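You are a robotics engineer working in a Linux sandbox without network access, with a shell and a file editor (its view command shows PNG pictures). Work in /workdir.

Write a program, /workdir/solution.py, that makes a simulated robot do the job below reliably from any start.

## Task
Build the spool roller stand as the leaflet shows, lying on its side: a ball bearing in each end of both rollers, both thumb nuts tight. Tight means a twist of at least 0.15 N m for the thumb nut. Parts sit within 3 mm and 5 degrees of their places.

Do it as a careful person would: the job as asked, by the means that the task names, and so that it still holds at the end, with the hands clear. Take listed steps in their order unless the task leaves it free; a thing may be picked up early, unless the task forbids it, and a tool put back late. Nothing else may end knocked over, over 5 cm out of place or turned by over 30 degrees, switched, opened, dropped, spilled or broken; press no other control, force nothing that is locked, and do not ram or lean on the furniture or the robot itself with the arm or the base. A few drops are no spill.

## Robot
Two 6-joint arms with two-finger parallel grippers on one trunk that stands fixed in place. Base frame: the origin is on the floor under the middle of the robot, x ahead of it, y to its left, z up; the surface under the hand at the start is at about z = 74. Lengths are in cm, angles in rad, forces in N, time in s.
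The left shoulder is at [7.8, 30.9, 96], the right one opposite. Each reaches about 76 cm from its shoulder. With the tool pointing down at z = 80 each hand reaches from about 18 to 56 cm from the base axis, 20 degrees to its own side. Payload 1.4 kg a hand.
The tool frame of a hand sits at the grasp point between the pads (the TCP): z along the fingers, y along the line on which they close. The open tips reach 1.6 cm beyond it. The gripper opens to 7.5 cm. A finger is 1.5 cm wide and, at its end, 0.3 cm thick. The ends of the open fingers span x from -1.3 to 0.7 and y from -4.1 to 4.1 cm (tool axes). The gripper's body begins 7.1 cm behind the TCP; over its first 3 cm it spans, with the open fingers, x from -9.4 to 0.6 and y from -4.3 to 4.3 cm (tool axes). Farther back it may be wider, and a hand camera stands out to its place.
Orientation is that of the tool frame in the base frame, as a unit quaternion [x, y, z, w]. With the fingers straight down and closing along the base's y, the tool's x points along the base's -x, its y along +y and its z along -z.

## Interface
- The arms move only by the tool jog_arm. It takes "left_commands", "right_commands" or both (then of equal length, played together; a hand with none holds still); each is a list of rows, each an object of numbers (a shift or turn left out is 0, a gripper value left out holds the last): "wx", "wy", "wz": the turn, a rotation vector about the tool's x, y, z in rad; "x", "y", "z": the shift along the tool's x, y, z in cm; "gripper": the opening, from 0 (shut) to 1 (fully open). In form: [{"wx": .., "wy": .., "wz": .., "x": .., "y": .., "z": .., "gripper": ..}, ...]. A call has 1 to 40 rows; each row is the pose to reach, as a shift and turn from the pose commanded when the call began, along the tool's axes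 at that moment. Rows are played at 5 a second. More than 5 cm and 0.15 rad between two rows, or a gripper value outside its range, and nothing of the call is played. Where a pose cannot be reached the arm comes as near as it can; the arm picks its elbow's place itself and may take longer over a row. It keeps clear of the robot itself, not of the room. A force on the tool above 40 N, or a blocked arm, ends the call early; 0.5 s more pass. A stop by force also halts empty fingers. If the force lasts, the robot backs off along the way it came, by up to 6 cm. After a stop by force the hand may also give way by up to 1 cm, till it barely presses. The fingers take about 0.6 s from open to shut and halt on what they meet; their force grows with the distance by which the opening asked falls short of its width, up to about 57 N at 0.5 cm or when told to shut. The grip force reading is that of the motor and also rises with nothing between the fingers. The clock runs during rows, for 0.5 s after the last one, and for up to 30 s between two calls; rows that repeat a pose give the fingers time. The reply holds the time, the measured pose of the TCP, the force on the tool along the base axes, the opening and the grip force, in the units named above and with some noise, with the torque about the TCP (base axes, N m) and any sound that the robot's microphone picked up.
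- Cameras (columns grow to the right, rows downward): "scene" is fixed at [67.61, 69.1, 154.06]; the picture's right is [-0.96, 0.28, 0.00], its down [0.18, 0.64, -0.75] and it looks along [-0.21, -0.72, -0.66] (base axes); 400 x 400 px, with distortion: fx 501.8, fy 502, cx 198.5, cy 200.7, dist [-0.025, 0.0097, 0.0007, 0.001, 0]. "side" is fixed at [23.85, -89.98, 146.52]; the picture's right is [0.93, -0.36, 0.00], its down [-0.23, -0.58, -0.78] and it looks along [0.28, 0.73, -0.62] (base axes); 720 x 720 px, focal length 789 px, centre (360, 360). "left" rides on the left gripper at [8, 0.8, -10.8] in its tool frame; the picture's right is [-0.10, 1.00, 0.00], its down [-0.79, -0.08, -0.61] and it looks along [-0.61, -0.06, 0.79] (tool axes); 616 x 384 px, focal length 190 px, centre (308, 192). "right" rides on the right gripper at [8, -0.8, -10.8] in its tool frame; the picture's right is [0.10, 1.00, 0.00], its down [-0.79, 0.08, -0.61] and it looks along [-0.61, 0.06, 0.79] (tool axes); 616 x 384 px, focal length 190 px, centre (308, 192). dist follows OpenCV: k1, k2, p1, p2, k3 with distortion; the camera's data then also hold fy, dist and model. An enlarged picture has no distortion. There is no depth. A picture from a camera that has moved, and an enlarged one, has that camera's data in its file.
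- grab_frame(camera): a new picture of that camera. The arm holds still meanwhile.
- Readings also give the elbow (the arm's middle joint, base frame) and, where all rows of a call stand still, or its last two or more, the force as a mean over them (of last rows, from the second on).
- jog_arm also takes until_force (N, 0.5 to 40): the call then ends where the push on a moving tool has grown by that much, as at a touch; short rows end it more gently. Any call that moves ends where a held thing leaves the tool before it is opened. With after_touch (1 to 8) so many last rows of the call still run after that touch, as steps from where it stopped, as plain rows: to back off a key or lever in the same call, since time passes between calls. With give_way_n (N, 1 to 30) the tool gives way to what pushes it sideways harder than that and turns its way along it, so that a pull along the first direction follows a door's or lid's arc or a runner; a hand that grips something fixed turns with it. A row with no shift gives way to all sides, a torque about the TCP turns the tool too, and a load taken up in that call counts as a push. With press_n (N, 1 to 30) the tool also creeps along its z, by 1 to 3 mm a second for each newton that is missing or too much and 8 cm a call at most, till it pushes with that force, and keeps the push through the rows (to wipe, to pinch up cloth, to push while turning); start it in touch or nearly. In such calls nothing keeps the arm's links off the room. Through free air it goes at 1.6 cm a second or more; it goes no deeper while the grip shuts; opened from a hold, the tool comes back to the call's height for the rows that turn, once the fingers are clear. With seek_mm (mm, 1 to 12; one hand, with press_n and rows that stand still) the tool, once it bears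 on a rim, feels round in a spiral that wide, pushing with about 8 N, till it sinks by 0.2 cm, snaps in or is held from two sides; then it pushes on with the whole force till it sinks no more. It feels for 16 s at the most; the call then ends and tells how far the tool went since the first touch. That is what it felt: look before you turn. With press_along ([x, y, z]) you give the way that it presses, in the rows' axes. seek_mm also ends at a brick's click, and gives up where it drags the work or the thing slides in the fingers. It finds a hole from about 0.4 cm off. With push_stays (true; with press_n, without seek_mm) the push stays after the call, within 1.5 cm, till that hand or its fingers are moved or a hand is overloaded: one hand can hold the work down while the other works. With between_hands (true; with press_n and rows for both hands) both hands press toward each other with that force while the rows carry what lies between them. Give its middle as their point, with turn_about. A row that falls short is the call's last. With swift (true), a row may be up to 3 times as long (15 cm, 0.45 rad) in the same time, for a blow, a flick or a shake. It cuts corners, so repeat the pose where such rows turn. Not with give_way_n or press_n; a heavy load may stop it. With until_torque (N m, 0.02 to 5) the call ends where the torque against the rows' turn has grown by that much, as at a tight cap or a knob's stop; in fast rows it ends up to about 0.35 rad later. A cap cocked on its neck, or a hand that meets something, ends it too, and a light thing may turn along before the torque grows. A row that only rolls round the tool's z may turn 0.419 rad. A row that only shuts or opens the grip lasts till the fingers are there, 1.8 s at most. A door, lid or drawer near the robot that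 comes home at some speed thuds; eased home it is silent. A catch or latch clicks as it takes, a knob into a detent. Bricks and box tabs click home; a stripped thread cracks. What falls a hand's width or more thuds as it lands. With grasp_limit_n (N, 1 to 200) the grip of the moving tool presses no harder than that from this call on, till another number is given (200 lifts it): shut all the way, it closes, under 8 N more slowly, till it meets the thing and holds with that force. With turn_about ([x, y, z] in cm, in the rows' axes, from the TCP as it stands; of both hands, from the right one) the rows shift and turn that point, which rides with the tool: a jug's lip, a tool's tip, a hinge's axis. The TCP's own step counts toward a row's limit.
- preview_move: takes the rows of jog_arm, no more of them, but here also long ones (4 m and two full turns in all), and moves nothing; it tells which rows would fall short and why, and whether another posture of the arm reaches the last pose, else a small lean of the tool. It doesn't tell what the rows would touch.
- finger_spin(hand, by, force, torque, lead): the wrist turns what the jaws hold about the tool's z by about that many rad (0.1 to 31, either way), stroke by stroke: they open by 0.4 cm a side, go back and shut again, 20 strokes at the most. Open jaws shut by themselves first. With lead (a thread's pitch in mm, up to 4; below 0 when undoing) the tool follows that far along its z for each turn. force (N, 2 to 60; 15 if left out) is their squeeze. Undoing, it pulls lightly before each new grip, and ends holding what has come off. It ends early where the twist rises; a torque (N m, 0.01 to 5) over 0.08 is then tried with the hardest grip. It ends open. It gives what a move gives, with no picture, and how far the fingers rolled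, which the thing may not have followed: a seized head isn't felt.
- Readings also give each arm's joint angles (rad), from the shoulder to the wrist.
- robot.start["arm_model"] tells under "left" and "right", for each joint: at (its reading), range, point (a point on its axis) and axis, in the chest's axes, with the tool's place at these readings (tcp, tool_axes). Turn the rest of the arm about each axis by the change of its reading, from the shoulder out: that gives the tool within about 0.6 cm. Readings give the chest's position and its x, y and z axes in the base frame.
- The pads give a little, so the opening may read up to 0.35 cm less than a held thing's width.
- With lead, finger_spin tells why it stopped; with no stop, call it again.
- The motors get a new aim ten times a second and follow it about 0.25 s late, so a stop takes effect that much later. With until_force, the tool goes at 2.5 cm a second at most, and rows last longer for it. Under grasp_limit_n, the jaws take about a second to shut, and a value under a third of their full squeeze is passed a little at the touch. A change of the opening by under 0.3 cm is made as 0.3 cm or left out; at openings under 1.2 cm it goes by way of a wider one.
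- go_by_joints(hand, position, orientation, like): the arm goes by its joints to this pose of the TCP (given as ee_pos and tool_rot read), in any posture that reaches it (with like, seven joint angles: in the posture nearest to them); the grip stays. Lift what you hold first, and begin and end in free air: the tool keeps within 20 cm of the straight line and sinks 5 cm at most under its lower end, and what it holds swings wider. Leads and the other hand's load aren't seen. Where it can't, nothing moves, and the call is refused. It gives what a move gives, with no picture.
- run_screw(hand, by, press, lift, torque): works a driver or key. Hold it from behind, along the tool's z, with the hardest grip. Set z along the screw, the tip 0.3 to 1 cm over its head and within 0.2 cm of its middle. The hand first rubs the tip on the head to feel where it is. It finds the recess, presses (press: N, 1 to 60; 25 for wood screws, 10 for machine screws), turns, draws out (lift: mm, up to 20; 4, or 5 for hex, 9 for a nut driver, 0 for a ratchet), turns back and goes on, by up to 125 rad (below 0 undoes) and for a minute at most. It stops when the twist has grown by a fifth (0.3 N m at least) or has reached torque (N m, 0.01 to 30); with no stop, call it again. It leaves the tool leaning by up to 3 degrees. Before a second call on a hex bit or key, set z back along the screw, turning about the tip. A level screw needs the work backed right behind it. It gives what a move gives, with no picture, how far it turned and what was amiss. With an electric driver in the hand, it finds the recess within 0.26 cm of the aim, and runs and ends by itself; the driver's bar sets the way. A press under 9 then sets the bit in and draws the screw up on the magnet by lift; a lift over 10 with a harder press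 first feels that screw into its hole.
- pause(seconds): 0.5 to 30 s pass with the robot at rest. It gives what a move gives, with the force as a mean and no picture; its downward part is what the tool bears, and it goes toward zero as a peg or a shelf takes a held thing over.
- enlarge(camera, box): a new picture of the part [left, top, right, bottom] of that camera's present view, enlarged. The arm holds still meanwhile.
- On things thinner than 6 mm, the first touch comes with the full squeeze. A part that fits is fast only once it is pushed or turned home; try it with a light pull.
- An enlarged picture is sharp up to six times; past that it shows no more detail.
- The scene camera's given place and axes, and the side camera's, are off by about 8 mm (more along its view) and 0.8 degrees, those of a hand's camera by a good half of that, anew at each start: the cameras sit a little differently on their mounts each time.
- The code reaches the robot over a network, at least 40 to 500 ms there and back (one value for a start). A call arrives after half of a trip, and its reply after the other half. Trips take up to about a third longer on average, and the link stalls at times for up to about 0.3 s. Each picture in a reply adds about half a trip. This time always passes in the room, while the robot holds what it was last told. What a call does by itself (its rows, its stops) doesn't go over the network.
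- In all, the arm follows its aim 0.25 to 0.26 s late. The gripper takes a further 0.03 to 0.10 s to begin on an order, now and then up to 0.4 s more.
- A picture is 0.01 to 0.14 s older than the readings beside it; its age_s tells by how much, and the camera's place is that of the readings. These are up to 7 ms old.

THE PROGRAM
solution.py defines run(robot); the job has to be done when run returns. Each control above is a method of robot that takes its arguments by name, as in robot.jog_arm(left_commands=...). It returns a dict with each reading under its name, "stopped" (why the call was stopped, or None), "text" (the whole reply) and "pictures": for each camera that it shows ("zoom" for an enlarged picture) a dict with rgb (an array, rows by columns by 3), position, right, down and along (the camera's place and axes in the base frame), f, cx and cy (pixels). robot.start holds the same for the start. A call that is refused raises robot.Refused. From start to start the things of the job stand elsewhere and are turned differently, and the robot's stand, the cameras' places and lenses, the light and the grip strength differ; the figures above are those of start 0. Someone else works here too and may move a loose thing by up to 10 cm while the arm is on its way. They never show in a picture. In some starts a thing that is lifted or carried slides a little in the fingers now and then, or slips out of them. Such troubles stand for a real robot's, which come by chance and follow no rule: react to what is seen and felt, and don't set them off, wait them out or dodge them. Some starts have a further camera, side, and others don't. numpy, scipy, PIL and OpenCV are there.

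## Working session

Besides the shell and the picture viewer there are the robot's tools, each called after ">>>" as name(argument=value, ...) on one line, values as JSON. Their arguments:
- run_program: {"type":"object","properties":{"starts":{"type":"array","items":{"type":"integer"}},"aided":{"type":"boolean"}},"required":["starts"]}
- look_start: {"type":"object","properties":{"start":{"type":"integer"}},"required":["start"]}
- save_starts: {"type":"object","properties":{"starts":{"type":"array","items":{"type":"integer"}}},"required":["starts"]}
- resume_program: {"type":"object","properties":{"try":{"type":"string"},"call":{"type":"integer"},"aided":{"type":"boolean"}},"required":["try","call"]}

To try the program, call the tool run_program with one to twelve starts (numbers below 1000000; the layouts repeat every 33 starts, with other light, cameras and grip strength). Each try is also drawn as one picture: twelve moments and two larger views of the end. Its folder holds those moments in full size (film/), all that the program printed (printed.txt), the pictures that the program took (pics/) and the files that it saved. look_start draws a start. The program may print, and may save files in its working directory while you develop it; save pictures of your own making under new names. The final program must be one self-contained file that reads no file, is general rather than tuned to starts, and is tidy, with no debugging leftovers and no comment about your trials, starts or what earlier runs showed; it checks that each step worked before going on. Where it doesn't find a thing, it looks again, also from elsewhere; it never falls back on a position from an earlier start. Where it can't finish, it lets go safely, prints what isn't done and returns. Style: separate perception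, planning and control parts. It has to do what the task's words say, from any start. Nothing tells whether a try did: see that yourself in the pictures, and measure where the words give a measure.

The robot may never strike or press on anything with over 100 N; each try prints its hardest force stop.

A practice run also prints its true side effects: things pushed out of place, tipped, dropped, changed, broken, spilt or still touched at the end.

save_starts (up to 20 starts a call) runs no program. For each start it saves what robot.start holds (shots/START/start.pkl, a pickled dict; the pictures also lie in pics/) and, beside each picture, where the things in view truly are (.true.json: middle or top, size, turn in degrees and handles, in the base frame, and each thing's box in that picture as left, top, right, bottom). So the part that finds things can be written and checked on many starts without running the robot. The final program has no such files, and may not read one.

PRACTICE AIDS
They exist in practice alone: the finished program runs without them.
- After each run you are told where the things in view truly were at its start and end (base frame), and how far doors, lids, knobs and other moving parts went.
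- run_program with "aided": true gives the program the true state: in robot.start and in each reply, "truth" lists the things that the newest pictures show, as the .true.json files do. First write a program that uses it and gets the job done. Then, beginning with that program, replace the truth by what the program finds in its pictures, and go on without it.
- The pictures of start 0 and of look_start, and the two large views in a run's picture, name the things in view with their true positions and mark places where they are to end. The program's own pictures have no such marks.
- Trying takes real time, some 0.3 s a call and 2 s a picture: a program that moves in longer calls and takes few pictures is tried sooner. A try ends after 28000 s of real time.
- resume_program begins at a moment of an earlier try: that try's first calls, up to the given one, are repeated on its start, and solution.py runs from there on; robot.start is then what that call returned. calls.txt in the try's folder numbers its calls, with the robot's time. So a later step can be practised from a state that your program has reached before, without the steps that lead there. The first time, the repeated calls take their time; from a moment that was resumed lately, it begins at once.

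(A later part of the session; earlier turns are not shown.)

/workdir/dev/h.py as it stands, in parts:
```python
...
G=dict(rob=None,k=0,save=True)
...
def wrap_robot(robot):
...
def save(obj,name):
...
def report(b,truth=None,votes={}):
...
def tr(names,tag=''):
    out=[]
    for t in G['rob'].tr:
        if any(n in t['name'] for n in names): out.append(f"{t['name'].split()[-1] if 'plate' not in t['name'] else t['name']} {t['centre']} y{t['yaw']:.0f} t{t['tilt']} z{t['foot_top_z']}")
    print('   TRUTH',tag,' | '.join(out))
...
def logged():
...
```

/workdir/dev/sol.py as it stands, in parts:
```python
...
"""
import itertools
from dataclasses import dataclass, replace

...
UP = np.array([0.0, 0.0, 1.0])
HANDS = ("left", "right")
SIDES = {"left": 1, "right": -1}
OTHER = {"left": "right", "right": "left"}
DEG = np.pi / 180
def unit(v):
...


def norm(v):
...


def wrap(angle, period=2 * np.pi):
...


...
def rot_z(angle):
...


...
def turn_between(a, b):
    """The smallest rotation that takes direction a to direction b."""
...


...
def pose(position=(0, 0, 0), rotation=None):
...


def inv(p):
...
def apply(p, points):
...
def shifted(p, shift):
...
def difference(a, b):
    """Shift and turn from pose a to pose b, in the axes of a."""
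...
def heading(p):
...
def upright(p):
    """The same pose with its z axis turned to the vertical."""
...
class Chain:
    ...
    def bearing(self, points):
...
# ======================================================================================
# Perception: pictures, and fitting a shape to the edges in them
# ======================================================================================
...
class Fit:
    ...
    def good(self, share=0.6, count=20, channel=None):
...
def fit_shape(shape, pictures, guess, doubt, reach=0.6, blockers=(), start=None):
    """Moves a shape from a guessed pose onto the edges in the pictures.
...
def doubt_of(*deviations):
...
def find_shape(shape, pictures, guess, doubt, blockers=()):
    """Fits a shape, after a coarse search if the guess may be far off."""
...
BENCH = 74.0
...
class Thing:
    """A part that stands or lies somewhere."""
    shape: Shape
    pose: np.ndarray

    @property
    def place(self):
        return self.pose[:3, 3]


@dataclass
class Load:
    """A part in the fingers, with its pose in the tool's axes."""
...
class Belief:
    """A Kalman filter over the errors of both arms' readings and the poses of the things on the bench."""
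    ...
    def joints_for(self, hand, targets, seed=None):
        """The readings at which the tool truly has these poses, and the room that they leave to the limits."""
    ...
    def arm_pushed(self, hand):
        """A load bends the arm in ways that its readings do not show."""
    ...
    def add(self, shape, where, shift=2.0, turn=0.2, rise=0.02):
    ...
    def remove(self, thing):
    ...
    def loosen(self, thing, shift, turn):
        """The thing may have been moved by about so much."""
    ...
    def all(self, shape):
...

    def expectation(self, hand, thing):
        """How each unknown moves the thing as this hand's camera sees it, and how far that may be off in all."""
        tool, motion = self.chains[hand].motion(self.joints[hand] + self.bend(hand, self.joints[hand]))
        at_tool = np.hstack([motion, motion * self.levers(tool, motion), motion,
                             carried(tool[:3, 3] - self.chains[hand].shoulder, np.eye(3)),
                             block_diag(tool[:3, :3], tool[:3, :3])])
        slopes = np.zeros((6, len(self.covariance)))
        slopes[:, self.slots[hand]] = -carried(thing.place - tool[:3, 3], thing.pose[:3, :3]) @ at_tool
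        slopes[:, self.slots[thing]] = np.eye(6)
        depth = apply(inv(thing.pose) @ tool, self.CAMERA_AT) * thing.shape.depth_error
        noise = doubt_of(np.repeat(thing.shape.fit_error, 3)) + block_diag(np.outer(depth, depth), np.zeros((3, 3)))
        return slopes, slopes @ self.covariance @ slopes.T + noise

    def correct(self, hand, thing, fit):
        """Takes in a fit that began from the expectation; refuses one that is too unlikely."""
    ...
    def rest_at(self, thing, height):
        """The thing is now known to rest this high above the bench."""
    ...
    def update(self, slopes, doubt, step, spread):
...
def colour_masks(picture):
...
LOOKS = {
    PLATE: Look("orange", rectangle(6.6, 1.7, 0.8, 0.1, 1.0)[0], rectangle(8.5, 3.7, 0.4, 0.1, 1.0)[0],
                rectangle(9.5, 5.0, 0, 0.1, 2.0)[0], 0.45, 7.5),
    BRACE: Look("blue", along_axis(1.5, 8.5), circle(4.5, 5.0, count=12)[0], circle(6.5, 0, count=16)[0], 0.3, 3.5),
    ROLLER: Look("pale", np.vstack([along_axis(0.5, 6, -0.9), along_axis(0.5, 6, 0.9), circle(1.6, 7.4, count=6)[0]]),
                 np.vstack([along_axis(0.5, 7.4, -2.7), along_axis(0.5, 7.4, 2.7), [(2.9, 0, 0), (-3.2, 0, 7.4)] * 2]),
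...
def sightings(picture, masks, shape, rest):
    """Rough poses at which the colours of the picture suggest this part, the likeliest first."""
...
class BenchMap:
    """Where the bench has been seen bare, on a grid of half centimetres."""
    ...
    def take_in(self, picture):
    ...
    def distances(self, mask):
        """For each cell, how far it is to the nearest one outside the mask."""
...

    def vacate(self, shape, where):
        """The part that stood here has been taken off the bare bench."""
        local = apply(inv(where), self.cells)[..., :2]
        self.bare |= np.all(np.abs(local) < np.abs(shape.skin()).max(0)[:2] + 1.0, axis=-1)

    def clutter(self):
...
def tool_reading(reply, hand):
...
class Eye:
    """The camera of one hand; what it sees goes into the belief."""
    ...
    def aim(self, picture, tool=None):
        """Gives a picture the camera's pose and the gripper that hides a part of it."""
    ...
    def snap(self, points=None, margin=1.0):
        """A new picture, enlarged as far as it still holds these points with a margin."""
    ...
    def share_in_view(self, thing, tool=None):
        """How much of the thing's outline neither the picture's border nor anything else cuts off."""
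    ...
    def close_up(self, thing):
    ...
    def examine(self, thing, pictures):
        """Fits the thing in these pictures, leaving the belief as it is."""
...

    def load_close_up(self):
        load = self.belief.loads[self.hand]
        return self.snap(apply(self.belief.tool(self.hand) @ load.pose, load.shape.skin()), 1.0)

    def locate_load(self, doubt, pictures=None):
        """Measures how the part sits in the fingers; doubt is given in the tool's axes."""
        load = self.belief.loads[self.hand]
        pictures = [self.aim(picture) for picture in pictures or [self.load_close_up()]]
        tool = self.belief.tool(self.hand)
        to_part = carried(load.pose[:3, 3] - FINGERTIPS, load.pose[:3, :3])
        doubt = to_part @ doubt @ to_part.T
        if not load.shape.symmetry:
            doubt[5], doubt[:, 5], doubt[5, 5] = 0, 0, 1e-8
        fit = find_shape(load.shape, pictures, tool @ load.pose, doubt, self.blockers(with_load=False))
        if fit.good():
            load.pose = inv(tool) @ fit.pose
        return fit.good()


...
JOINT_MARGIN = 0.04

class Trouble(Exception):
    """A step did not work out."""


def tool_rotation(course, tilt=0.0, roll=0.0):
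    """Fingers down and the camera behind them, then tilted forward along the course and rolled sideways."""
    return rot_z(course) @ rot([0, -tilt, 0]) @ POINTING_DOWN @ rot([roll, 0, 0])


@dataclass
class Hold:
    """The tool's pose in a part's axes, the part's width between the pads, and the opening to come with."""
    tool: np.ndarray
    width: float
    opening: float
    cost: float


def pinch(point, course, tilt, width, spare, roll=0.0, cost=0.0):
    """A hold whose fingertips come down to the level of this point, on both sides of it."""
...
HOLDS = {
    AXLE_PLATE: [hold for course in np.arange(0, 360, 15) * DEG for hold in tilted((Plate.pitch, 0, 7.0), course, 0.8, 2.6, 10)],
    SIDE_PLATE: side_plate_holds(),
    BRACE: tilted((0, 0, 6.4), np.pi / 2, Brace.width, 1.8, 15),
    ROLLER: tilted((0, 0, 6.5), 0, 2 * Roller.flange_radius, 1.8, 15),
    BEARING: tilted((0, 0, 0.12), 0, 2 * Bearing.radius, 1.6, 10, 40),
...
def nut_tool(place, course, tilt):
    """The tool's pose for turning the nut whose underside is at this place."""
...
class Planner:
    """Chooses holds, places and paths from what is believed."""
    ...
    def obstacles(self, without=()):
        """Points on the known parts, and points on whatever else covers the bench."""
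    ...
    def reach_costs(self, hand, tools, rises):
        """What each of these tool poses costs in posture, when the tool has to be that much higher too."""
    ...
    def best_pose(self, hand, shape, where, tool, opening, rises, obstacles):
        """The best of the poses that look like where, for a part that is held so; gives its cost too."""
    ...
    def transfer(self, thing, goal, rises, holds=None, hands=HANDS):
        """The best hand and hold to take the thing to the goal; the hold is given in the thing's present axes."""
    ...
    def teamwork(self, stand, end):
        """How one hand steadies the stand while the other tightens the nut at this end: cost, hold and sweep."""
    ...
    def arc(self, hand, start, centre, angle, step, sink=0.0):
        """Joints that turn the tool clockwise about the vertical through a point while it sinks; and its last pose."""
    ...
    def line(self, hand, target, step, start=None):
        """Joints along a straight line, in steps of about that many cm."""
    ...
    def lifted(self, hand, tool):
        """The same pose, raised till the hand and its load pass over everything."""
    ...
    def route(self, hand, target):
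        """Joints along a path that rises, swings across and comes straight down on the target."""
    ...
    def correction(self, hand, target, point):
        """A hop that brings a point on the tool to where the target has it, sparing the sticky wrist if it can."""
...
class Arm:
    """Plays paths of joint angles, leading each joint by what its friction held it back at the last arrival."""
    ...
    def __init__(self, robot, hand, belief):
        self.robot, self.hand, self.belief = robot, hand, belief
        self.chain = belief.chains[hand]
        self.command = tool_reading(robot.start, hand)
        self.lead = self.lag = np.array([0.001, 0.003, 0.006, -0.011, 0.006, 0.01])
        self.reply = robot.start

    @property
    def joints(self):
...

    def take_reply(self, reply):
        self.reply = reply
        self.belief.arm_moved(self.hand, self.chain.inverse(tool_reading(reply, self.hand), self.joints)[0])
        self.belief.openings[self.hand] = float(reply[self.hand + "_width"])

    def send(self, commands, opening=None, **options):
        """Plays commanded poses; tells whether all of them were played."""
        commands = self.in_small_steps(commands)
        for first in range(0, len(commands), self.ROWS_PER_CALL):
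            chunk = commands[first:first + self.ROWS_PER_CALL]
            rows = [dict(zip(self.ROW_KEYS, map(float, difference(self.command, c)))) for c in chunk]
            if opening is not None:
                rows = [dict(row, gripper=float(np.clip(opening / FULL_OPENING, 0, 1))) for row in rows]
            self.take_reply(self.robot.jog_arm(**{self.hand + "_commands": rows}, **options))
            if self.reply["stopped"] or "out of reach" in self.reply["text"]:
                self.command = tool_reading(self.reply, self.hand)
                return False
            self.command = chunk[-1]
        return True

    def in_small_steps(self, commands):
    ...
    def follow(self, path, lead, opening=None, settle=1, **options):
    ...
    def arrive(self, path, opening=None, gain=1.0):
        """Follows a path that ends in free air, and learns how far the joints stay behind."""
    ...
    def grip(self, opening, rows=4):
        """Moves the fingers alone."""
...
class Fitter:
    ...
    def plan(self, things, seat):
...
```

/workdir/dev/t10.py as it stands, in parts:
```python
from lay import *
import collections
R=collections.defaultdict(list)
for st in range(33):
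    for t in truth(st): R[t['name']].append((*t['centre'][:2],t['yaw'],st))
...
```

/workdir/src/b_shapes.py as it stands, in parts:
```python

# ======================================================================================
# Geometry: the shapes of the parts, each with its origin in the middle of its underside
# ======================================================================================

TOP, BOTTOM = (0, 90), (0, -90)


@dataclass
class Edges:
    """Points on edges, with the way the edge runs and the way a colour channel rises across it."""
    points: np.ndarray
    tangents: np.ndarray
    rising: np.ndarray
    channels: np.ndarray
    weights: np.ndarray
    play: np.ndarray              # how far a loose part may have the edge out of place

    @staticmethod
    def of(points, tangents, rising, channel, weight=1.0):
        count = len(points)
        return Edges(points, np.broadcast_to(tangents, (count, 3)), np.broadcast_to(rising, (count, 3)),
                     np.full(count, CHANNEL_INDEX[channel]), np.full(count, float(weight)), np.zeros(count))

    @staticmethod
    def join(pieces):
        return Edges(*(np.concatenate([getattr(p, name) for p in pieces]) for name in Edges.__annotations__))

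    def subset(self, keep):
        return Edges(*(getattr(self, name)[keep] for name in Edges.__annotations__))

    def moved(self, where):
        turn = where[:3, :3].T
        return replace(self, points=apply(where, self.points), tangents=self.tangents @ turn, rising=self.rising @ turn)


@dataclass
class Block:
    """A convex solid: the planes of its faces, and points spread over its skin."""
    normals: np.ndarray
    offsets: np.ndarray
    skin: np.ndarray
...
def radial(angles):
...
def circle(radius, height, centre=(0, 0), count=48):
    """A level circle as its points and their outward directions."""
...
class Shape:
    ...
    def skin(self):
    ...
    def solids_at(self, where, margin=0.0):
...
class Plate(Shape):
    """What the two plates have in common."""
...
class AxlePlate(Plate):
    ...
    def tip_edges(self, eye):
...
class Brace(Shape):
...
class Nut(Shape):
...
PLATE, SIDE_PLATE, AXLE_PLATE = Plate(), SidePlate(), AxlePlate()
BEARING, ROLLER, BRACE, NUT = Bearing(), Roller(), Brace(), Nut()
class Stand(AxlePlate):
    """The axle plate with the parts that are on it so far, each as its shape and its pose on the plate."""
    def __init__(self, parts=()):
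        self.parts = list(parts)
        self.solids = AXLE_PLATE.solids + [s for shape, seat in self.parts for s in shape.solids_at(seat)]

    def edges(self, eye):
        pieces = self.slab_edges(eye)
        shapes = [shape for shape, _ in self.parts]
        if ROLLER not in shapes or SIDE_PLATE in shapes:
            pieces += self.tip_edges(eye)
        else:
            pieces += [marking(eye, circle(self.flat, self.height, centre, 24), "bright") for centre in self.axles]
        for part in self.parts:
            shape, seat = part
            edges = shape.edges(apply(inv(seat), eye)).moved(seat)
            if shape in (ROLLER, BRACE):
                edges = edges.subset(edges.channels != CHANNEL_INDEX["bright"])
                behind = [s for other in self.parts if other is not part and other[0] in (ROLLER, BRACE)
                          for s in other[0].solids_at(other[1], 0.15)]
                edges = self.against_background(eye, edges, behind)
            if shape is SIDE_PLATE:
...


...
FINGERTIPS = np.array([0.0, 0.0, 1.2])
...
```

```bash
cd /workdir && grep -E "turned|pressed|TRUTH" runs/024_start10/log.txt | cut -c 1-210 | sed -E 's/tips \[[^]]*\]//' | head -40; grep -E "turned|pressed|TRUTH" runs/023_start10/log.txt | cut -c 1-200 | head -24; ls runs/024_start10
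```

```text
 pressed J6 -0.317 F [-1.8, -2.9, 2.8] M [0.14, 0.07, 0.05] w 2.62  otherF [-0.3, 1.0, 1.6] [0.03, 0.01, -0.05]
 turned J6 0.675 F [0.4, -1.4, 6.2] M [0.24, 0.07, 0.08] w 2.62  otherF [0.1, 1.5, 1.1] [0.01, 0.03, -0.03]
   TRUTH 0 axle plate [35.4, -2.7, 79.0] y-61 t0 z[74.0, 84.1] | nut [37.9, -7.2, 84.1] y-106 t0 z[83.3, 84.8] | nut [27.4, -18.7, 74.7] y50 t0 z[74.0, 75.4]
   TRUTH 0 axle plate [35.4, -2.7, 79.0] y-61 t0 z[74.0, 84.1] | nut [37.9, -7.2, 84.1] y-106 t0 z[83.4, 84.8] | nut [27.4, -18.7, 74.7] y50 t0 z[74.0, 75.4]
 pressed J6 -0.310 F [-2.6, -2.1, 2.5] M [0.04, 0.02, 0.05] w 2.62  otherF [-0.5, 0.2, 0.9] [0.03, 0.01, 0.0]
 turned J6 0.683 F [-2.4, -4.0, 3.0] M [0.34, 0.06, 0.06] w 2.62  otherF [-1.8, 1.1, 1.5] [-0.05, -0.01, 0.01]
   TRUTH 1 axle plate [35.4, -2.7, 79.0] y-62 t0 z[74.0, 84.1] | nut [37.9, -7.2, 84.0] y-166 t0 z[83.3, 84.7] | nut [27.4, -18.7, 74.7] y50 t0 z[74.0, 75.4]
   TRUTH 1 axle plate [35.4, -2.7, 79.0] y-62 t0 z[74.0, 84.1] | nut [37.9, -7.2, 84.0] y-166 t0 z[83.3, 84.7] | nut [27.4, -18.7, 74.7] y50 t0 z[74.0, 75.4]
 pressed J6 -0.307 F [-1.8, -4.1, 3.4] M [0.26, 0.19, 0.07] w 2.62  otherF [-0.2, -0.1, 0.4] [0.0, 0.02, -0.04]
 turned J6 0.686 F [2.8, 0.9, 6.4] M [0.02, 0.18, 0.09] w 2.62  otherF [-0.7, 1.1, 0.5] [0.01, 0.01, -0.01]
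   TRUTH 2 axle plate [35.4, -2.7, 79.0] y-62 t0 z[74.0, 84.1] | nut [37.9, -7.3, 84.0] y135 t0 z[83.3, 84.7] | nut [27.4, -18.7, 74.7] y50 t0 z[74.0, 75.4]
   TRUTH 2 axle plate [35.4, -2.7, 79.0] y-62 t0 z[74.0, 84.1] | nut [37.9, -7.3, 84.0] y135 t0 z[83.3, 84.7] | nut [27.4, -18.7, 74.7] y50 t0 z[74.0, 75.4]
 pressed J6 -0.309 F [2.8, 0.8, 5.8] M [0.0, 0.29, 0.06] w 2.62  otherF [-0.2, 0.0, -0.1] [0.04, -0.02, -0.03]
 turned J6 0.657 F [-2.7, -2.6, 2.7] M [0.06, 0.01, 0.32] w 2.62  otherF [0.6, 1.1, 1.3] [0.07, 0.07, -0.24]
   TRUTH 3 axle plate [35.4, -2.7, 79.0] y-62 t0 z[74.0, 84.1] | nut [37.9, -7.3, 84.0] y77 t0 z[83.3, 84.7] | nut [27.4, -18.7, 74.7] y50 t0 z[74.0, 75.4]
   TRUTH 3 axle plate [35.4, -2.7, 79.0] y-62 t0 z[74.0, 84.1] | nut [37.9, -7.3, 84.0] y77 t0 z[83.3, 84.7] | nut [27.4, -18.7, 74.7] y50 t0 z[74.0, 75.4]
 pressed J6 -0.304 F [-2.8, -1.5, 3.2] M [0.05, 0.05, 0.09] w 2.64  otherF [0.6, 0.5, 0.8] [0.08, 0.03, -0.04]
 turned J6 -0.176 F [-0.4, 0.0, 0.9] M [0.15, 0.01, 0.13] w 2.64  otherF [-0.4, 0.7, 1.6] [0.12, 0.13, -0.12]
   TRUTH 4 axle plate [35.4, -2.7, 79.0] y-62 t0 z[74.0, 84.1] | nut [37.8, -7.3, 84.0] y69 t0 z[83.3, 84.7] | nut [27.4, -18.7, 74.7] y50 t0 z[74.0, 75.4]
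   TRUTH 4 axle plate [35.4, -2.7, 79.0] y-62 t0 z[74.0, 84.1] | nut [37.9, -7.3, 84.0] y69 t0 z[83.3, 84.7] | nut [27.4, -18.7, 74.7] y50 t0 z[74.0, 75.4]
 pressed J6 -0.306 F [2.8, -0.8, 3.0] M [0.14, 0.21, 0.02] w 2.62  otherF [-0.7, 0.0, 0.0] [0.01, 0.02, 0.02]
 turned J6 -0.266 F [-0.3, 0.4, -0.5] M [0.0, 0.02, -0.14] w 2.62  otherF [-0.6, 0.9, 0.9] [0.11, 0.12, -0.06]
   TRUTH 5 axle plate [35.4, -2.7, 79.1] y-62 t0 z[74.0, 84.1] | nut [37.8, -7.3, 84.0] y69 t0 z[83.3, 84.7] | nut [27.4, -18.7, 74.7] y50 t0 z[74.0, 75.4]
   TRUTH 5 axle plate [35.4, -2.7, 79.0] y-62 t0 z[74.0, 84.1] | nut [37.8, -7.3, 84.0] y69 t0 z[83.3, 84.7] | nut [27.4, -18.7, 74.7] y50 t0 z[74.0, 75.4]
 pressed J6 -0.323 F [-1.7, -2.1, 2.2] M [0.05, 0.0, 0.04] w 2.62  otherF [0.2, 0.6, 1.1] [0.04, 0.06, 0.02]
 turned J6 -0.238 F [-0.3, 0.3, 0.3] M [-0.01, 0.03, 0.06] w 2.62  otherF [0.4, 1.0, 1.7] [0.18, 0.19, -0.16]
   TRUTH 6 axle plate [35.3, -2.8, 79.1] y-63 t0 z[74.0, 84.1] | nut [37.7, -7.4, 84.0] y68 t0 z[83.3, 84.7] | nut [27.4, -18.7, 74.7] y50 t0 z[74.0, 75.4]
   TRUTH 6 axle plate [35.3, -2.8, 79.1] y-63 t0 z[74.0, 84.1] | nut [37.7, -7.4, 84.0] y68 t0 z[83.3, 84.7] | nut [27.4, -18.7, 74.7] y50 t0 z[74.0, 75.4]
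 pressed J6 -0.294 F [-2.2, -3.5, 2.2] M [0.14, 0.07, 0.0] w 2.62  otherF [1.5, -0.3, 0.3] [0.0, 0.06, 0.0]
 turned J6 -0.184 F [-1.9, -0.2, -0.8] M [0.0, -0.01, 0.02] w 2.62  otherF [-0.2, 0.5, 1.4] [0.13, 0.2, -0.08]
   TRUTH 7 axle plate [35.2, -2.8, 79.1] y-64 t0 z[74.0, 84.1] | nut [37.5, -7.5, 84.0] y67 t0 z[83.3, 84.7] | nut [27.4, -18.7, 74.7] y50 t0 z[74.0, 75.4]
   TRUTH 7 axle plate [35.2, -2.8, 79.1] y-64 t0 z[74.0, 84.1] | nut [37.5, -7.5, 84.0] y67 t0 z[83.3, 84.7] | nut [27.4, -18.7, 74.7] y50 t0 z[74.0, 75.4]
 pressed J6 -0.305 F [2.5, 1.4, 7.8] M [-0.06, 0.31, 0.04] w 2.62  otherF [-0.3, -0.4, 0.8] [0.08, 0.1, 0.01]
 turned J6 0.646 F [-2.2, -2.5, 3.4] M [0.17, 0.06, 0.33] w 2.65  otherF [0.3, 1.6, 1.8] [-0.02, 0.11, -0.3]
   TRUTH 8 axle plate [35.2, -2.9, 79.1] y-65 t1 z[74.0, 84.2] | nut [37.3, -7.6, 84.0] y66 t1 z[83.3, 84.7] | nut [27.4, -18.7, 74.7] y50 t0 z[74.0, 75.4]
   TRUTH 8 axle plate [35.2, -2.9, 79.1] y-64 t0 z[74.0, 84.1] | nut [37.4, -7.6, 84.0] y67 t0 z[83.3, 84.7] | nut [27.4, -18.7, 74.7] y50 t0 z[74.0, 75.4]
 pressed J6 -0.310 F [3.5, 0.1, 7.0] M [-0.02, 0.33, 0.02] w 2.62  otherF [-0.3, 0.5, 0.0] [0.0, 0.01, -0.01]
 turned J6 0.646 F [-1.6, -3.3, 2.3] M [0.22, 0.05, 0.38] w 2.65  otherF [0.8, 2.9, 1.5] [-0.09, 0.08, -0.3]
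   TRUTH 9 axle plate [35.1, -2.9, 79.1] y-65 t1 z[74.0, 84.1] | nut [37.3, -7.7, 84.0] y66 t1 z[83.3, 84.7] | nut [27.4, -18.7, 74.7] y50 t0 z[74.0, 75.4]
   TRUTH 9 axle plate [35.1, -2.9, 79.0] y-64 t0 z[74.0, 84.1] | nut [37.4, -7.6, 84.0] y67 t0 z[83.3, 84.7] | nut [27.4, -18.7, 74.7] y50 t0 z[74.0, 75.4]
 pressed J6 -1.27 F [-0.2, 2.7, 15.6] M [0.01, 0.28, 0.03] w 2.6 tips [ 0.01 -0.13 10.14]
 turned J6 1.31 F [1.5, -0.3, 15.2] M [-0.35, 0.13, 0.1] w 2.6 tips [-0.15 -0.14 10.04]
   TRUTH 0 axle plate [35.3, -3.6, 79.0] y-62 t0 z[74.0, 84.1] | nut [37.8, -8.1, 84.7] y-90 t0 z[84.0, 85.4] | nut [27.4, -18.7, 74.7] y50 t0 z[74.0, 75.4]
 pressed J6 -1.28 F [-0.3, 1.4, 13.3] M [0.02, 0.24, -0.02] w 2.67 tips [ 0.02  0.2  10.67]
 turned J6 1.28 F [2.8, -3.3, 15.8] M [0.02, -0.04, 0.11] w 2.65 tips [ 0.21 -0.05 10.62]
   TRUTH 1 axle plate [35.4, -3.5, 79.0] y-62 t0 z[74.0, 84.1] | nut [37.8, -8.0, 84.6] y111 t0 z[83.9, 85.3] | nut [27.4, -18.7, 74.7] y50 t0 z[74.0, 75.4]
 pressed J6 -1.28 F [0.8, 2.7, 14.7] M [0.0, 0.37, 0.02] w 2.65 tips [-0.05  0.13 10.47]
 turned J6 1.28 F [-0.2, -5.3, 11.7] M [0.25, -0.07, 0.09] w 2.65 tips [ 0.19 -0.1  10.46]
   TRUTH 2 axle plate [35.4, -3.4, 79.0] y-62 t0 z[74.0, 84.1] | nut [37.9, -8.0, 84.6] y-49 t0 z[83.9, 85.3] | nut [27.4, -18.7, 74.7] y50 t0 z[74.0, 75.4]
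 pressed J6 -1.29 F [-1.6, -1.2, 9.1] M [0.04, 0.35, 0.02] w 2.58 tips [-0.15  0.36 10.44]
 turned J6 1.29 F [4.1, -3.5, 13.9] M [-0.1, 0.27, 0.06] w 2.58 tips [ 0.2  -0.18 10.37]
   TRUTH 3 axle plate [35.4, -3.4, 79.0] y-61 t0 z[74.0, 84.1] | nut [37.9, -7.9, 84.5] y151 t0 z[83.8, 85.2] | nut [27.4, -18.7, 74.7] y50 t0 z[74.0, 75.4]
 pressed J6 -1.29 F [-0.9, 0.3, 11.4] M [0.16, 0.02, 0.02] w 2.65 tips [-0.02  0.23 10.4 ]
 turned J6 1.28 F [4.5, -2.3, 15.9] M [-0.17, 0.27, 0.08] w 2.65 tips [ 0.2  -0.11 10.35]
   TRUTH 4 axle plate [35.4, -3.3, 79.0] y-61 t0 z[74.0, 84.1] | nut [37.9, -7.9, 84.5] y-8 t0 z[83.8, 85.2] | nut [27.4, -18.7, 74.7] y50 t0 z[74.0, 75.4]
 pressed J6 -1.28 F [0.4, 0.8, 11.7] M [0.06, 0.22, 0.03] w 2.67 tips [-0.05  0.2  10.41]
 turned J6 1.29 F [2.4, -5.4, 14.6] M [0.24, -0.01, 0.13] w 2.67 tips [ 0.19 -0.11 10.33]
   TRUTH 5 axle plate [35.4, -3.2, 79.0] y-61 t0 z[74.0, 84.1] | nut [37.8, -7.8, 84.4] y-169 t0 z[83.7, 85.1] | nut [27.4, -18.7, 74.7] y50 t0 z[74.0, 75.4]
 pressed J6 -1.28 F [1.0, 0.6, 11.9] M [0.15, 0.18, 0.03] w 2.58 tips [-0.02  0.19 10.26]
 turned J6 1.29 F [2.7, -3.9, 13.5] M [0.22, 0.03, 0.07] w 2.58 tips [ 0.13 -0.02 10.18]
   TRUTH 6 axle plate [35.4, -3.1, 79.0] y-61 t0 z[74.0, 84.1] | nut [37.8, -7.7, 84.4] y32 t0 z[83.7, 85.1] | nut [27.4, -18.7, 74.7] y50 t0 z[74.0, 75.4]
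 pressed J6 -1.28 F [-1.7, -0.2, 10.4] M [-0.01, 0.25, -0.02] w 2.65 tips [-0.05  0.24 10.25]
 turned J6 1.29 F [1.7, -4.1, 13.8] M [0.13, -0.14, 0.11] w 2.65 tips [ 0.14  0.   10.16]
   TRUTH 7 axle plate [35.4, -3.0, 79.0] y-61 t0 z[74.0, 84.1] | nut [37.9, -7.6, 84.3] y-127 t0 z[83.6, 85.0] | nut [27.4, -18.7, 74.7] y50 t0 z[74.0, 75.4]
calls.txt
ck_two.pkl
f
film
film.png
log.txt
pics
printed.txt
solution.py
```

```bash
cd /workdir && python3 - <<'E'
def sub(path,a,b,n=1):
    s=open(path).read(); assert s.count(a)>=1,(path,a); open(path,'w').write(s.replace(a,b) if n==0 else s.replace(a,b,n))
p='src/b_shapes.py'
sub(p,'''        self.solids = AXLE_PLATE.solids + [s for shape, seat in self.parts for s in shape.solids_at(seat)]
''','''        self.solids = AXLE_PLATE.solids + [s for shape, seat in self.parts for s in shape.solids_at(seat)]

    def without(self, shape, seat):
        return Stand(part for part in self.parts if part[0] is not shape or norm(part[1][:3, 3] - seat[:3, 3]) > 2)

    def plus(self, shape, seat):
        return Stand(self.without(shape, seat).parts + [(shape, seat)])
''')
sub(p,'''        if ROLLER not in shapes or SIDE_PLATE in shapes:
            pieces += self.tip_edges(eye)
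''','''        if ROLLER not in shapes or SIDE_PLATE in shapes:
            pieces += self.tip_edges(eye)
''')
p='src/d_belief.py'
sub(p,'''    def expectation(self, hand, thing):''','''    @property
    def stand(self):
        return next(thing for thing in self.things if isinstance(thing.shape, AxlePlate))

    def expectation(self, hand, thing):''')
p='src/e_eye.py'
sub(p,'''    def load_close_up(self):''','''    def part_on_stand(self, shape, seat, picture):
        """Where a part truly is on the stand, as a step from its seat; None if it is not about there."""
        stand = self.belief.stand
        blockers = self.blockers(stand) + stand.shape.without(shape, seat).solids_at(stand.pose, 0.03)
        doubt = doubt_of(shape.play, shape.play, 0.15, 0.02, 0.02, 0.02 if shape.symmetry else 1e-4)
        fit = fit_shape(shape, [self.aim(picture)], stand.pose @ seat, doubt, 0.4, blockers)
        return difference(stand.pose @ seat, fit.pose) if fit.good(0.55, 15) else None

    def load_close_up(self):''')
p='src/f_plan.py'
sub(p,'''class Trouble(Exception):
    """A step did not work out."""
''','''class Trouble(Exception):
    """A step did not work out."""


class Missing(Trouble):
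    """A thing is not where it was."""

    def __init__(self, thing):
        super().__init__(f"the {thing.shape.name} is not where it was")
        self.thing = thing


class Dropped(Trouble):
    """A part has left the fingers."""

    def __init__(self, shape, place):
        super().__init__(f"the {shape.name} has left the fingers")
        self.shape, self.place = shape, place
''')
sub(p,'''    @staticmethod
    def gap_between(''','''    def spot_costs(self, plate, spots):
        """How ill these poses suit the stand: far from a hand, askew between the hands, or short of room."""
        bare = self.bench.bare | self.bench.beneath(plate.shape, plate.pose, 1.5)
        for thing in self.belief.things:
            if thing is not plate:
                bare &= ~self.bench.beneath(thing.shape, thing.pose, 1.5 if thing.shape.height > 5 else 0.5)
        outline = np.einsum("sij,nj->sni", spots[:, :3, :3], PLATE.skin()[::4]) + spots[:, None, :3, 3]
        room = self.bench.distances(bare)[self.bench.index(outline)].min(1)
        axles = spots[:, None, :2, 3] + spots[:, None, :2, 0] * [[-Plate.pitch], [Plate.pitch]]
        far = np.max([np.linalg.norm(axles - chain.shoulder[:2], axis=-1).max(1) for chain in self.belief.chains.values()], 0)
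        askew = np.arcsin(np.clip(np.abs(spots[:, 0, 0]), 0, 1))
        costs = (np.clip(far - 47, 0, None) / 8) ** 2 + (askew / (28 * DEG)) ** 3 + (np.clip(5 - room, 0, None) / 3) ** 2
        return np.where(room > 0.9, costs, np.inf)

    def work_spots(self, plate):
        """Better poses for the stand than its present one, the best first."""
        grid = itertools.product(np.arange(33, 56), np.arange(-18, 19), np.arange(60, 121, 7.5) * DEG)
        spots = np.array([plate.pose] + [pose((x, y, BENCH), rot_z(turn)) for x, y, turn in grid])
        costs = self.spot_costs(plate, spots)
        chosen = []
        for index in np.argsort(costs):
            if costs[index] + 0.8 >= costs[0] or len(chosen) == 6:
                break
            if all(norm(spots[index, :3, 3] - other[:3, 3]) > 2.5 for other in chosen):
                chosen.append(spots[index])
        return chosen

    def vantage(self, hand, point, swerve=0.0):
        """A pose from which the hand's camera sees this point clear of the fingers."""
        course = self.belief.chains[hand].bearing(point) + swerve
        for tilt in np.arange(0, 36, 5) * DEG:
            rotation = tool_rotation(course, tilt)
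            camera = rotation @ Belief.CAMERA_AT
            ahead = (18 + camera[2]) * np.tan(tilt + 22 * DEG)
            place = np.r_[point[:2] - camera[:2] - ahead * radial(course)[:2], BENCH + 18]
            tool = pose(np.maximum(place, [26, -np.inf, 0]), rotation)
            if self.belief.joints_for(hand, tool)[1] > JOINT_MARGIN:
                break
        return tool

    @staticmethod
    def gap_between(''')
p='src/e_eye.py'
sub(p,'''    def vacate(self, shape, where):
        """The part that stood here has been taken off the bare bench."""
        local = apply(inv(where), self.cells)[..., :2]
        self.bare |= np.all(np.abs(local) < np.abs(shape.skin()).max(0)[:2] + 1.0, axis=-1)
''','''    def beneath(self, shape, where, margin):
        """The cells that a part covers."""
        local = apply(inv(where), self.cells)[..., :2]
        return np.all(np.abs(local) < np.abs(shape.skin()).max(0)[:2] + margin, axis=-1)
''')
p='src/g_arm.py'
sub(p,'''        self.belief.openings[self.hand] = float(reply[self.hand + "_width"])
''','''        self.belief.openings[self.hand] = float(reply[self.hand + "_width"])

    def check_load(self):
        load = self.belief.loads[self.hand]
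        if load and self.width < max(load.width - 0.5, load.width / 2):
            self.belief.loads[self.hand] = None
            raise Dropped(load.shape, self.belief.tool(self.hand)[:3, 3])
''')
sub(p,'''            if self.reply["stopped"] or "out of reach" in self.reply["text"]:
                self.command = tool_reading(self.reply, self.hand)
                return False
            self.command = chunk[-1]
''','''            cut_short = self.reply["stopped"] or "out of reach" in self.reply["text"]
            self.command = tool_reading(self.reply, self.hand) if cut_short else chunk[-1]
            self.check_load()
            if cut_short:
                return False
''')
sub(p,'''    def take_reply(self, reply):''','''    @property
    def twist(self):
        """The torque on the tool about the vertical."""
        return float(self.reply[self.hand + "_moment"][2])

    def take_reply(self, reply):''')
open('src/h_cell.py','w').write('''

# ======================================================================================
# Control: both hands together
# ======================================================================================

class Cell:
    """Both hands with their eyes, and the small moves that every step is made of."""

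    def __init__(self, robot):
        self.belief = Belief(robot.start)
        self.bench = BenchMap()
        self.planner = Planner(self.belief, self.bench)
        self.arms = {hand: Arm(robot, hand, self.belief) for hand in HANDS}
        self.eyes = {hand: Eye(robot, hand, self.belief) for hand in HANDS}

    def tool(self, hand):
        return self.belief.tool(hand)

    def travel(self, hand, target, opening=None):
        for _ in range(3):
            if self.arms[hand].arrive(self.planner.route(hand, target), opening):
                return
        raise Trouble(f"the {hand} arm did not get to its place")

    def nudge(self, hand, target, point=FINGERTIPS, gain=1.0):
        if not self.arms[hand].arrive(self.planner.correction(hand, target, point), gain=gain):
            raise Trouble(f"the {hand} arm was held up")

    def slide(self, hand, target, step=1.0, start=None):
        arm = self.arms[hand]
        return arm.follow(self.planner.line(hand, target, step, start), arm.lag)

    def rise(self, hand, height, step=0.5):
        self.slide(hand, shifted(self.tool(hand), UP * height), step)

    def shut(self, hand, width, name):
        """Closes the fingers on something that wide."""
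        arm = self.arms[hand]
        arm.grip(width + 0.2, 2)
        arm.grip(0, 4)
        if not -0.45 < arm.width - width < 0.25:
            raise Trouble(f"the fingers missed the {name}")

    def let_go(self, hand):
        arm = self.arms[hand]
        width = arm.width
        self.belief.loads[hand] = None
        arm.grip(width + 0.5, 3)
        arm.grip(width + 1.2, 2)
        self.belief.arm_pushed(hand)

    def withdraw(self, hand):
        """Frees the fingers of anything but a load, and raises the hand above the parts."""
        if self.arms[hand].squeezing and not self.belief.loads[hand]:
            self.let_go(hand)
        self.slide(hand, self.planner.lifted(hand, self.tool(hand)), 1.0)

    def park(self, hand):
        side = SIDES[hand]
        place = pose((25, side * 46, 97), tool_rotation(side * 30 * DEG, 10 * DEG))
        if norm(self.tool(hand)[:3, 3] - place[:3, 3]) > 4:
            self.travel(hand, place)

    def locate(self, hand, thing, shift, turn, pictures=None):
        """Looks at a thing that may have moved by about so much."""
        self.belief.loosen(thing, shift, turn)
        if not self.eyes[hand].locate(thing, pictures):
            self.belief.arm_pushed(hand)
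            self.belief.loosen(thing, 0.5, 0.08)
            if not self.eyes[hand].locate(thing):
                raise Missing(thing)

    def reach_for(self, hand, thing, hold, rise):
        """Brings the open fingers down around a thing, looking at it on the way."""
        self.travel(hand, shifted(thing.pose @ hold.tool, UP * rise), hold.opening)
        self.locate(hand, thing, 0.2, 0.02)
        self.nudge(hand, shifted(thing.pose @ hold.tool, UP * (rise - 0.9)))
        self.rise(hand, (thing.pose @ hold.tool)[2, 3] - self.tool(hand)[2, 3])
        self.locate(hand, thing, 0.05, 0.01)
''')
sub('src/g_arm.py','''        self.reply = robot.start
''','''        self.reply = robot.start
        self.squeezing = False
''')
sub('src/g_arm.py','''        commands = self.in_small_steps(commands)
''','''        commands = self.in_small_steps(commands)
        self.squeezing = self.squeezing if opening is None else opening == 0
''')
open('src/i_scout.py','w').write('''

# ======================================================================================
# The job: finding the parts
# ======================================================================================

NEEDED = {AXLE_PLATE: 1, SIDE_PLATE: 1, BRACE: 1, ROLLER: 2, NUT: 2, BEARING: 4}


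def kind_of(shape):
    return PLATE if isinstance(shape, Plate) else shape


class Scout:
    """Looks over the bench for parts, and keeps count of how often each has been seen or missed."""
    VIEWS = (((40, 16, 93), 45, 0), ((46, 40, 93), 55, 5), ((47, 24, 93), -20, 10),      # place, course and tilt
             ((40, 8, 93), -70, 0), ((29, 16, 93), 0, 0))                                # of the left hand

    def __init__(self, cell):
        self.cell, self.belief, self.planner = cell, cell.belief, cell.planner
        self.votes = collections.Counter()

    def views(self, hand):
        side = SIDES[hand]
        return [pose((x, side * y, z), tool_rotation(side * course * DEG, tilt * DEG))
                for (x, y, z), course, tilt in self.VIEWS]

    def calibrate(self, hand):
        for view in self.views(hand):
            self.cell.travel(hand, view)
            if self.cell.eyes[hand].calibrate():
                return
        raise Trouble(f"the {hand} camera does not show the fingers clearly")

    def survey(self):
        for hand in HANDS:
            self.cell.park(OTHER[hand])
            self.calibrate(hand)
            for view in self.views(hand):
                self.look_from(hand, view, LOOKS)
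        self.sort_out()

    def look_from(self, hand, view, kinds):
        if norm(difference(self.cell.tool(hand), view)) > 1.5:
            self.cell.travel(hand, view)
        eye = self.cell.eyes[hand]
        picture = eye.snap()
        masks = colour_masks(picture)
        for thing in sorted(self.belief.things, key=lambda thing: thing.shape.depth_error):
            if self.votes[thing] and norm(thing.place - picture.pose[:3, 3]) < 55 and eye.share_in_view(thing) > 0.8:
                self.votes[thing] += 1 if eye.locate(thing, [picture]) or eye.locate(thing) else -1
                if not self.votes[thing]:
                    self.belief.remove(thing)
        for kind in kinds:
            for where in sightings(eye.aim(picture), masks, kind, kind.rests[0]):
                self.check(eye, kind, where, picture)
        self.cell.bench.take_in(eye.aim(picture))

    def taken(self, kind, where, but=None):
        """Whether a known part of this kind is at this place."""
        return any(norm(thing.place[:2] - where[:2, 3]) < min(2 * LOOKS[kind].spread, 5.0)
                   for thing in self.belief.things if thing is not but and kind_of(thing.shape) is kind)

    def check(self, eye, kind, where, picture):
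        """Takes a sighting into the belief if a close-up bears it out."""
        if self.taken(kind, where):
            return
        thing = self.belief.add(kind, where, 1.0, *((0.15, 0.6) if kind is PLATE else (2.0, 0.02)))
        if eye.share_in_view(thing) > 0.8 and eye.examine(thing, [picture]).good(0.55, 10):
            fit = eye.examine(thing, [eye.snap(apply(where, kind.skin()), 2.0)])
            if fit.good(0.7) and not self.taken(kind, fit.pose, thing) and self.belief.correct(eye.hand, thing, fit):
                self.votes[thing] = 1
                return
        self.belief.remove(thing)

    def sort_out(self):
        """Tells the plates apart by their height, and keeps the parts that have been seen most often."""
        for plate in self.belief.all(PLATE):
            plate.shape = AXLE_PLATE if plate.place[2] < BENCH + PLATE.rests[0] else SIDE_PLATE
        for shape, count in NEEDED.items():
            for thing in sorted(self.belief.all(shape), key=lambda thing: -self.votes[thing])[count:]:
                self.belief.remove(thing)
        for plate in self.belief.all(AXLE_PLATE) + self.belief.all(SIDE_PLATE):
            self.belief.rest_at(plate, plate.shape.rests[0])

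    def nearer_hand(self, point):
        return min(HANDS, key=lambda hand: norm(point[:2] - self.belief.chains[hand].shoulder[:2]))

    def search(self, shape, near):
        """Looks for one more part of this shape: around a place, and then all over the bench."""
        known = len(self.belief.all(shape))
        first = self.nearer_hand(near)
        views = [(first, self.planner.vantage(first, near, swerve * DEG)) for swerve in (0, 50, -50)]
        views += [(hand, view) for hand in (first, OTHER[first]) for view in self.views(hand)]
        for hand, view in views:
            self.cell.park(OTHER[hand])
            self.look_from(hand, view, [kind_of(shape)])
            if len(self.belief.all(shape)) > known:
                return
        raise Trouble(f"a {shape.name} is nowhere to be seen")
''')
sub('src/a_base.py','import itertools\n','import collections\nimport itertools\n')
open('src/j_fitter.py','w').write('''

# ======================================================================================
# The job: taking a part and fitting it
# ======================================================================================

GRIP_DOUBT = doubt_of(0.3, 0.04, 0.3, 0.01, 0.1, 0.01)


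@dataclass
class Seat:
    """Where a part belongs on the stand, and how far above that it first touches and is let go."""
    shape: Shape
    pose: np.ndarray
    entry: float
    release: float

    @property
    def span(self):
        """How far from the part's middle its fit is decided."""
        return {SIDE_PLATE: Plate.pitch, BRACE: Brace.tab_width / 2}.get(self.shape, 0.0)

    @property
    def tolerance(self):
        return 0.07 if self.span else 0.11

    @property
    def slack(self):
        """How far above its height of release the part may stay."""
        return 0.7 if self.shape is BEARING else 0.4

    @property
    def rises(self):
        return 0, self.entry - self.release + 2.5

    def goal(self, stand):
        return stand.pose @ shifted(self.pose, UP * self.release)


def seated(shape, end, height, release, touch=AxlePlate.height):
    return Seat(shape, pose((end * Plate.pitch, 0, height)), touch - height, release)


ENDS = (-1, 1)
SEATS = [*(seated(BEARING, end, 0.9, 0.8) for end in ENDS),
         seated(BRACE, 0, 0.1, -0.1, touch=Plate.thickness),
         *(seated(ROLLER, end, 1.0, -0.1) for end in ENDS),
         *(seated(BEARING, end, 7.7, 0.75) for end in ENDS),
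         seated(SIDE_PLATE, 0, 8.5, -0.1)]


def gripped(in_hand, hold):
    """Flat pads centre a part between them and take its roll away."""
    contact = apply(hold.tool, FINGERTIPS)
    axis = in_hand[:3, 2]
    rotation = turn_between(axis, axis * [1, 0, 1]) @ in_hand[:3, :3]
    return pose(apply(in_hand, contact) * [1, 0, 1] - rotation @ contact, rotation)


class Fitter:
    """Takes parts and puts them on the stand."""

    def __init__(self, cell):
        self.cell, self.belief, self.planner = cell, cell.belief, cell.planner

    def holder_of(self, shape):
        return next((hand for hand, load in self.belief.loads.items() if load and load.shape is shape), None)

    def pick(self, hand, thing, hold):
        cell = self.cell
        cell.park(OTHER[hand])
        cell.reach_for(hand, thing, hold, max(thing.shape.height + 3.2 - hold.tool[2, 3], 2.5))
        in_hand = gripped(inv(cell.tool(hand)) @ thing.pose, hold)
        cell.shut(hand, hold.width, thing.shape.name)
        self.belief.loads[hand] = Load(thing.shape, in_hand, cell.arms[hand].width)
        self.belief.remove(thing)
        if thing.place[2] < BENCH + 0.3:
            cell.bench.bare |= cell.bench.beneath(thing.shape, thing.pose, 1.0)
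        cell.rise(hand, 3.0)
        self.belief.arm_pushed(hand)
        self.locate_load(hand)

    def locate_load(self, hand, picture=None):
        eye = self.cell.eyes[hand]
        if not (eye.locate_load(GRIP_DOUBT, picture) or eye.locate_load(9 * GRIP_DOUBT)):
            raise Trouble(f"the {self.belief.loads[hand].shape.name} does not show in the fingers")

    def best_goal(self, hand, goal, rises):
        """Of the poses that look like this one, that in which the hand puts its load down best."""
        load = self.belief.loads[hand]
        return self.planner.best_pose(hand, load.shape, goal, inv(load.pose), load.width + 1.0, rises,
                                      self.planner.obstacles())[1]

    def set_down(self, hand, goal):
        """Stands the load on the bench."""
        cell, load = self.cell, self.belief.loads[hand]
        goal = self.best_goal(hand, goal, (0, 2))
        cell.travel(hand, shifted(goal, 2 * UP) @ inv(load.pose))
        self.locate_load(hand)
        cell.nudge(hand, shifted(goal, UP) @ inv(load.pose))
        cell.rise(hand, BENCH - 0.25 - (cell.tool(hand) @ load.pose)[2, 3], 0.2)
        where = upright(cell.tool(hand) @ load.pose)
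        cell.let_go(hand)
        thing = self.belief.add(load.shape, shifted(where, UP * (BENCH - where[2, 3])), 0.3, 0.05)
        cell.withdraw(hand)
        cell.locate(hand, thing, 0, 0)

    def settle_plate(self):
        """Brings the axle plate to where both hands can work on it, unless it stands there."""
        plate = self.belief.stand
        for spot in self.planner.work_spots(plate):
            _, hand, hold = self.planner.transfer(plate, spot, (0, 2))
            if hand:
                self.pick(hand, plate, hold)
                self.set_down(hand, spot)
                break
        self.belief.stand.shape = Stand()

    def fetch(self, seat):
        """Takes up the handiest part for this seat; tells which hand has it."""
        plans = [self.planner.transfer(thing, seat.goal(self.belief.stand), seat.rises) + (thing,)
                 for thing in self.belief.all(seat.shape)]
        _, hand, hold, thing = min(plans, key=lambda plan: plan[0])
        if hand is None:
            raise Trouble(f"no hand can bring a {seat.shape.name} to the stand")
        self.pick(hand, thing, hold)
        return hand

    def fit(self, seat):
        hand = self.holder_of(seat.shape) or self.fetch(seat)
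        stand = self.belief.stand
        goal = self.best_goal(hand, seat.goal(stand), seat.rises)
        seat = replace(seat, pose=shifted(inv(stand.pose) @ goal, -UP * seat.release))
        self.insert(hand, seat)
        self.cell.let_go(hand)
        stand.shape = stand.shape.plus(seat.shape, seat.pose)
        self.cell.rise(hand, 1.5)
        self.confirm(hand, seat)

    def confirm(self, hand, seat):
        """Looks whether the part sits in its seat."""
        eye, stand = self.cell.eyes[hand], self.belief.stand
        pictures = [eye.close_up(stand), eye.snap(apply(stand.pose @ seat.pose, seat.shape.skin()))]
        self.cell.locate(hand, stand, 0.1, 0.01, pictures)
        step = eye.part_on_stand(seat.shape, seat.pose, pictures[1])
        return step

    def measure(self, hand, seat, shift=0.0):
        """Looks at the part in the fingers, and at the stand, which may have been pushed by about so much."""
        eye, load, stand = self.cell.eyes[hand], self.belief.loads[hand], self.belief.stand
        near = np.vstack([apply(self.cell.tool(hand) @ load.pose, load.shape.skin()),
                          apply(stand.pose @ seat.pose, UP * (seat.entry - 1.5))])
        self.belief.loosen(stand, shift, shift / 10)
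        pictures = [eye.close_up(stand), eye.snap(near, 0.8)]
        self.locate_load(hand, pictures[1])
        self.cell.locate(hand, stand, 0, 0, pictures)

    def offset(self, hand, seat):
        return difference(self.belief.stand.pose @ seat.pose, self.cell.tool(hand) @ self.belief.loads[hand].pose)

    def above(self, hand, seat, rise):
        return self.belief.stand.pose @ shifted(seat.pose, UP * rise) @ inv(self.belief.loads[hand].pose)

    def miss(self, hand, seat):
        """How far the part's worst point is beside its way down."""
        offset = self.offset(hand, seat)
        return np.hypot(offset[0], abs(offset[1]) + abs(offset[5]) * seat.span)

    def approach(self, hand, seat):
        """Brings the part over its seat, by way of a place from which the side plate does not hide the stand."""
        self.belief.loosen(self.belief.stand, 0.2, 0.02)
        if seat.shape is SIDE_PLATE:
            target = self.above(hand, seat, seat.entry + 2.0)
            ahead, aside = unit(target[:3, :2].T * [1, 1, 0]) * [[-1], [1]]
            views = np.array([shifted(target, ahead * a + aside * b) for a in (0, 2, 4) for b in (-8, -6.5, 6.5, 8)])
            costs = 0.1 * self.planner.reach_costs(hand, views, (0,)) + 0.01 * np.linalg.norm(views - target, axis=(1, 2))
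            costs -= [self.cell.eyes[hand].share_in_view(self.belief.stand, view) for view in views]
            self.cell.travel(hand, views[costs.argmin()])
            self.measure(hand, seat)
        self.cell.travel(hand, self.above(hand, seat, seat.entry + 1.5))
        self.measure(hand, seat)

    def line_up(self, hand, seat):
        for count in range(1, 6):
            point = self.belief.loads[hand].pose[:3, 3]
            self.cell.nudge(hand, self.above(hand, seat, seat.entry + 0.4), point, 1 / count)
            self.measure(hand, seat)
            if self.miss(hand, seat) < seat.tolerance:
                return

    def lower(self, hand, seat, start, first, last, step):
        """Moves the part along the vertical through a pose of the tool, from one height over its seat to another."""
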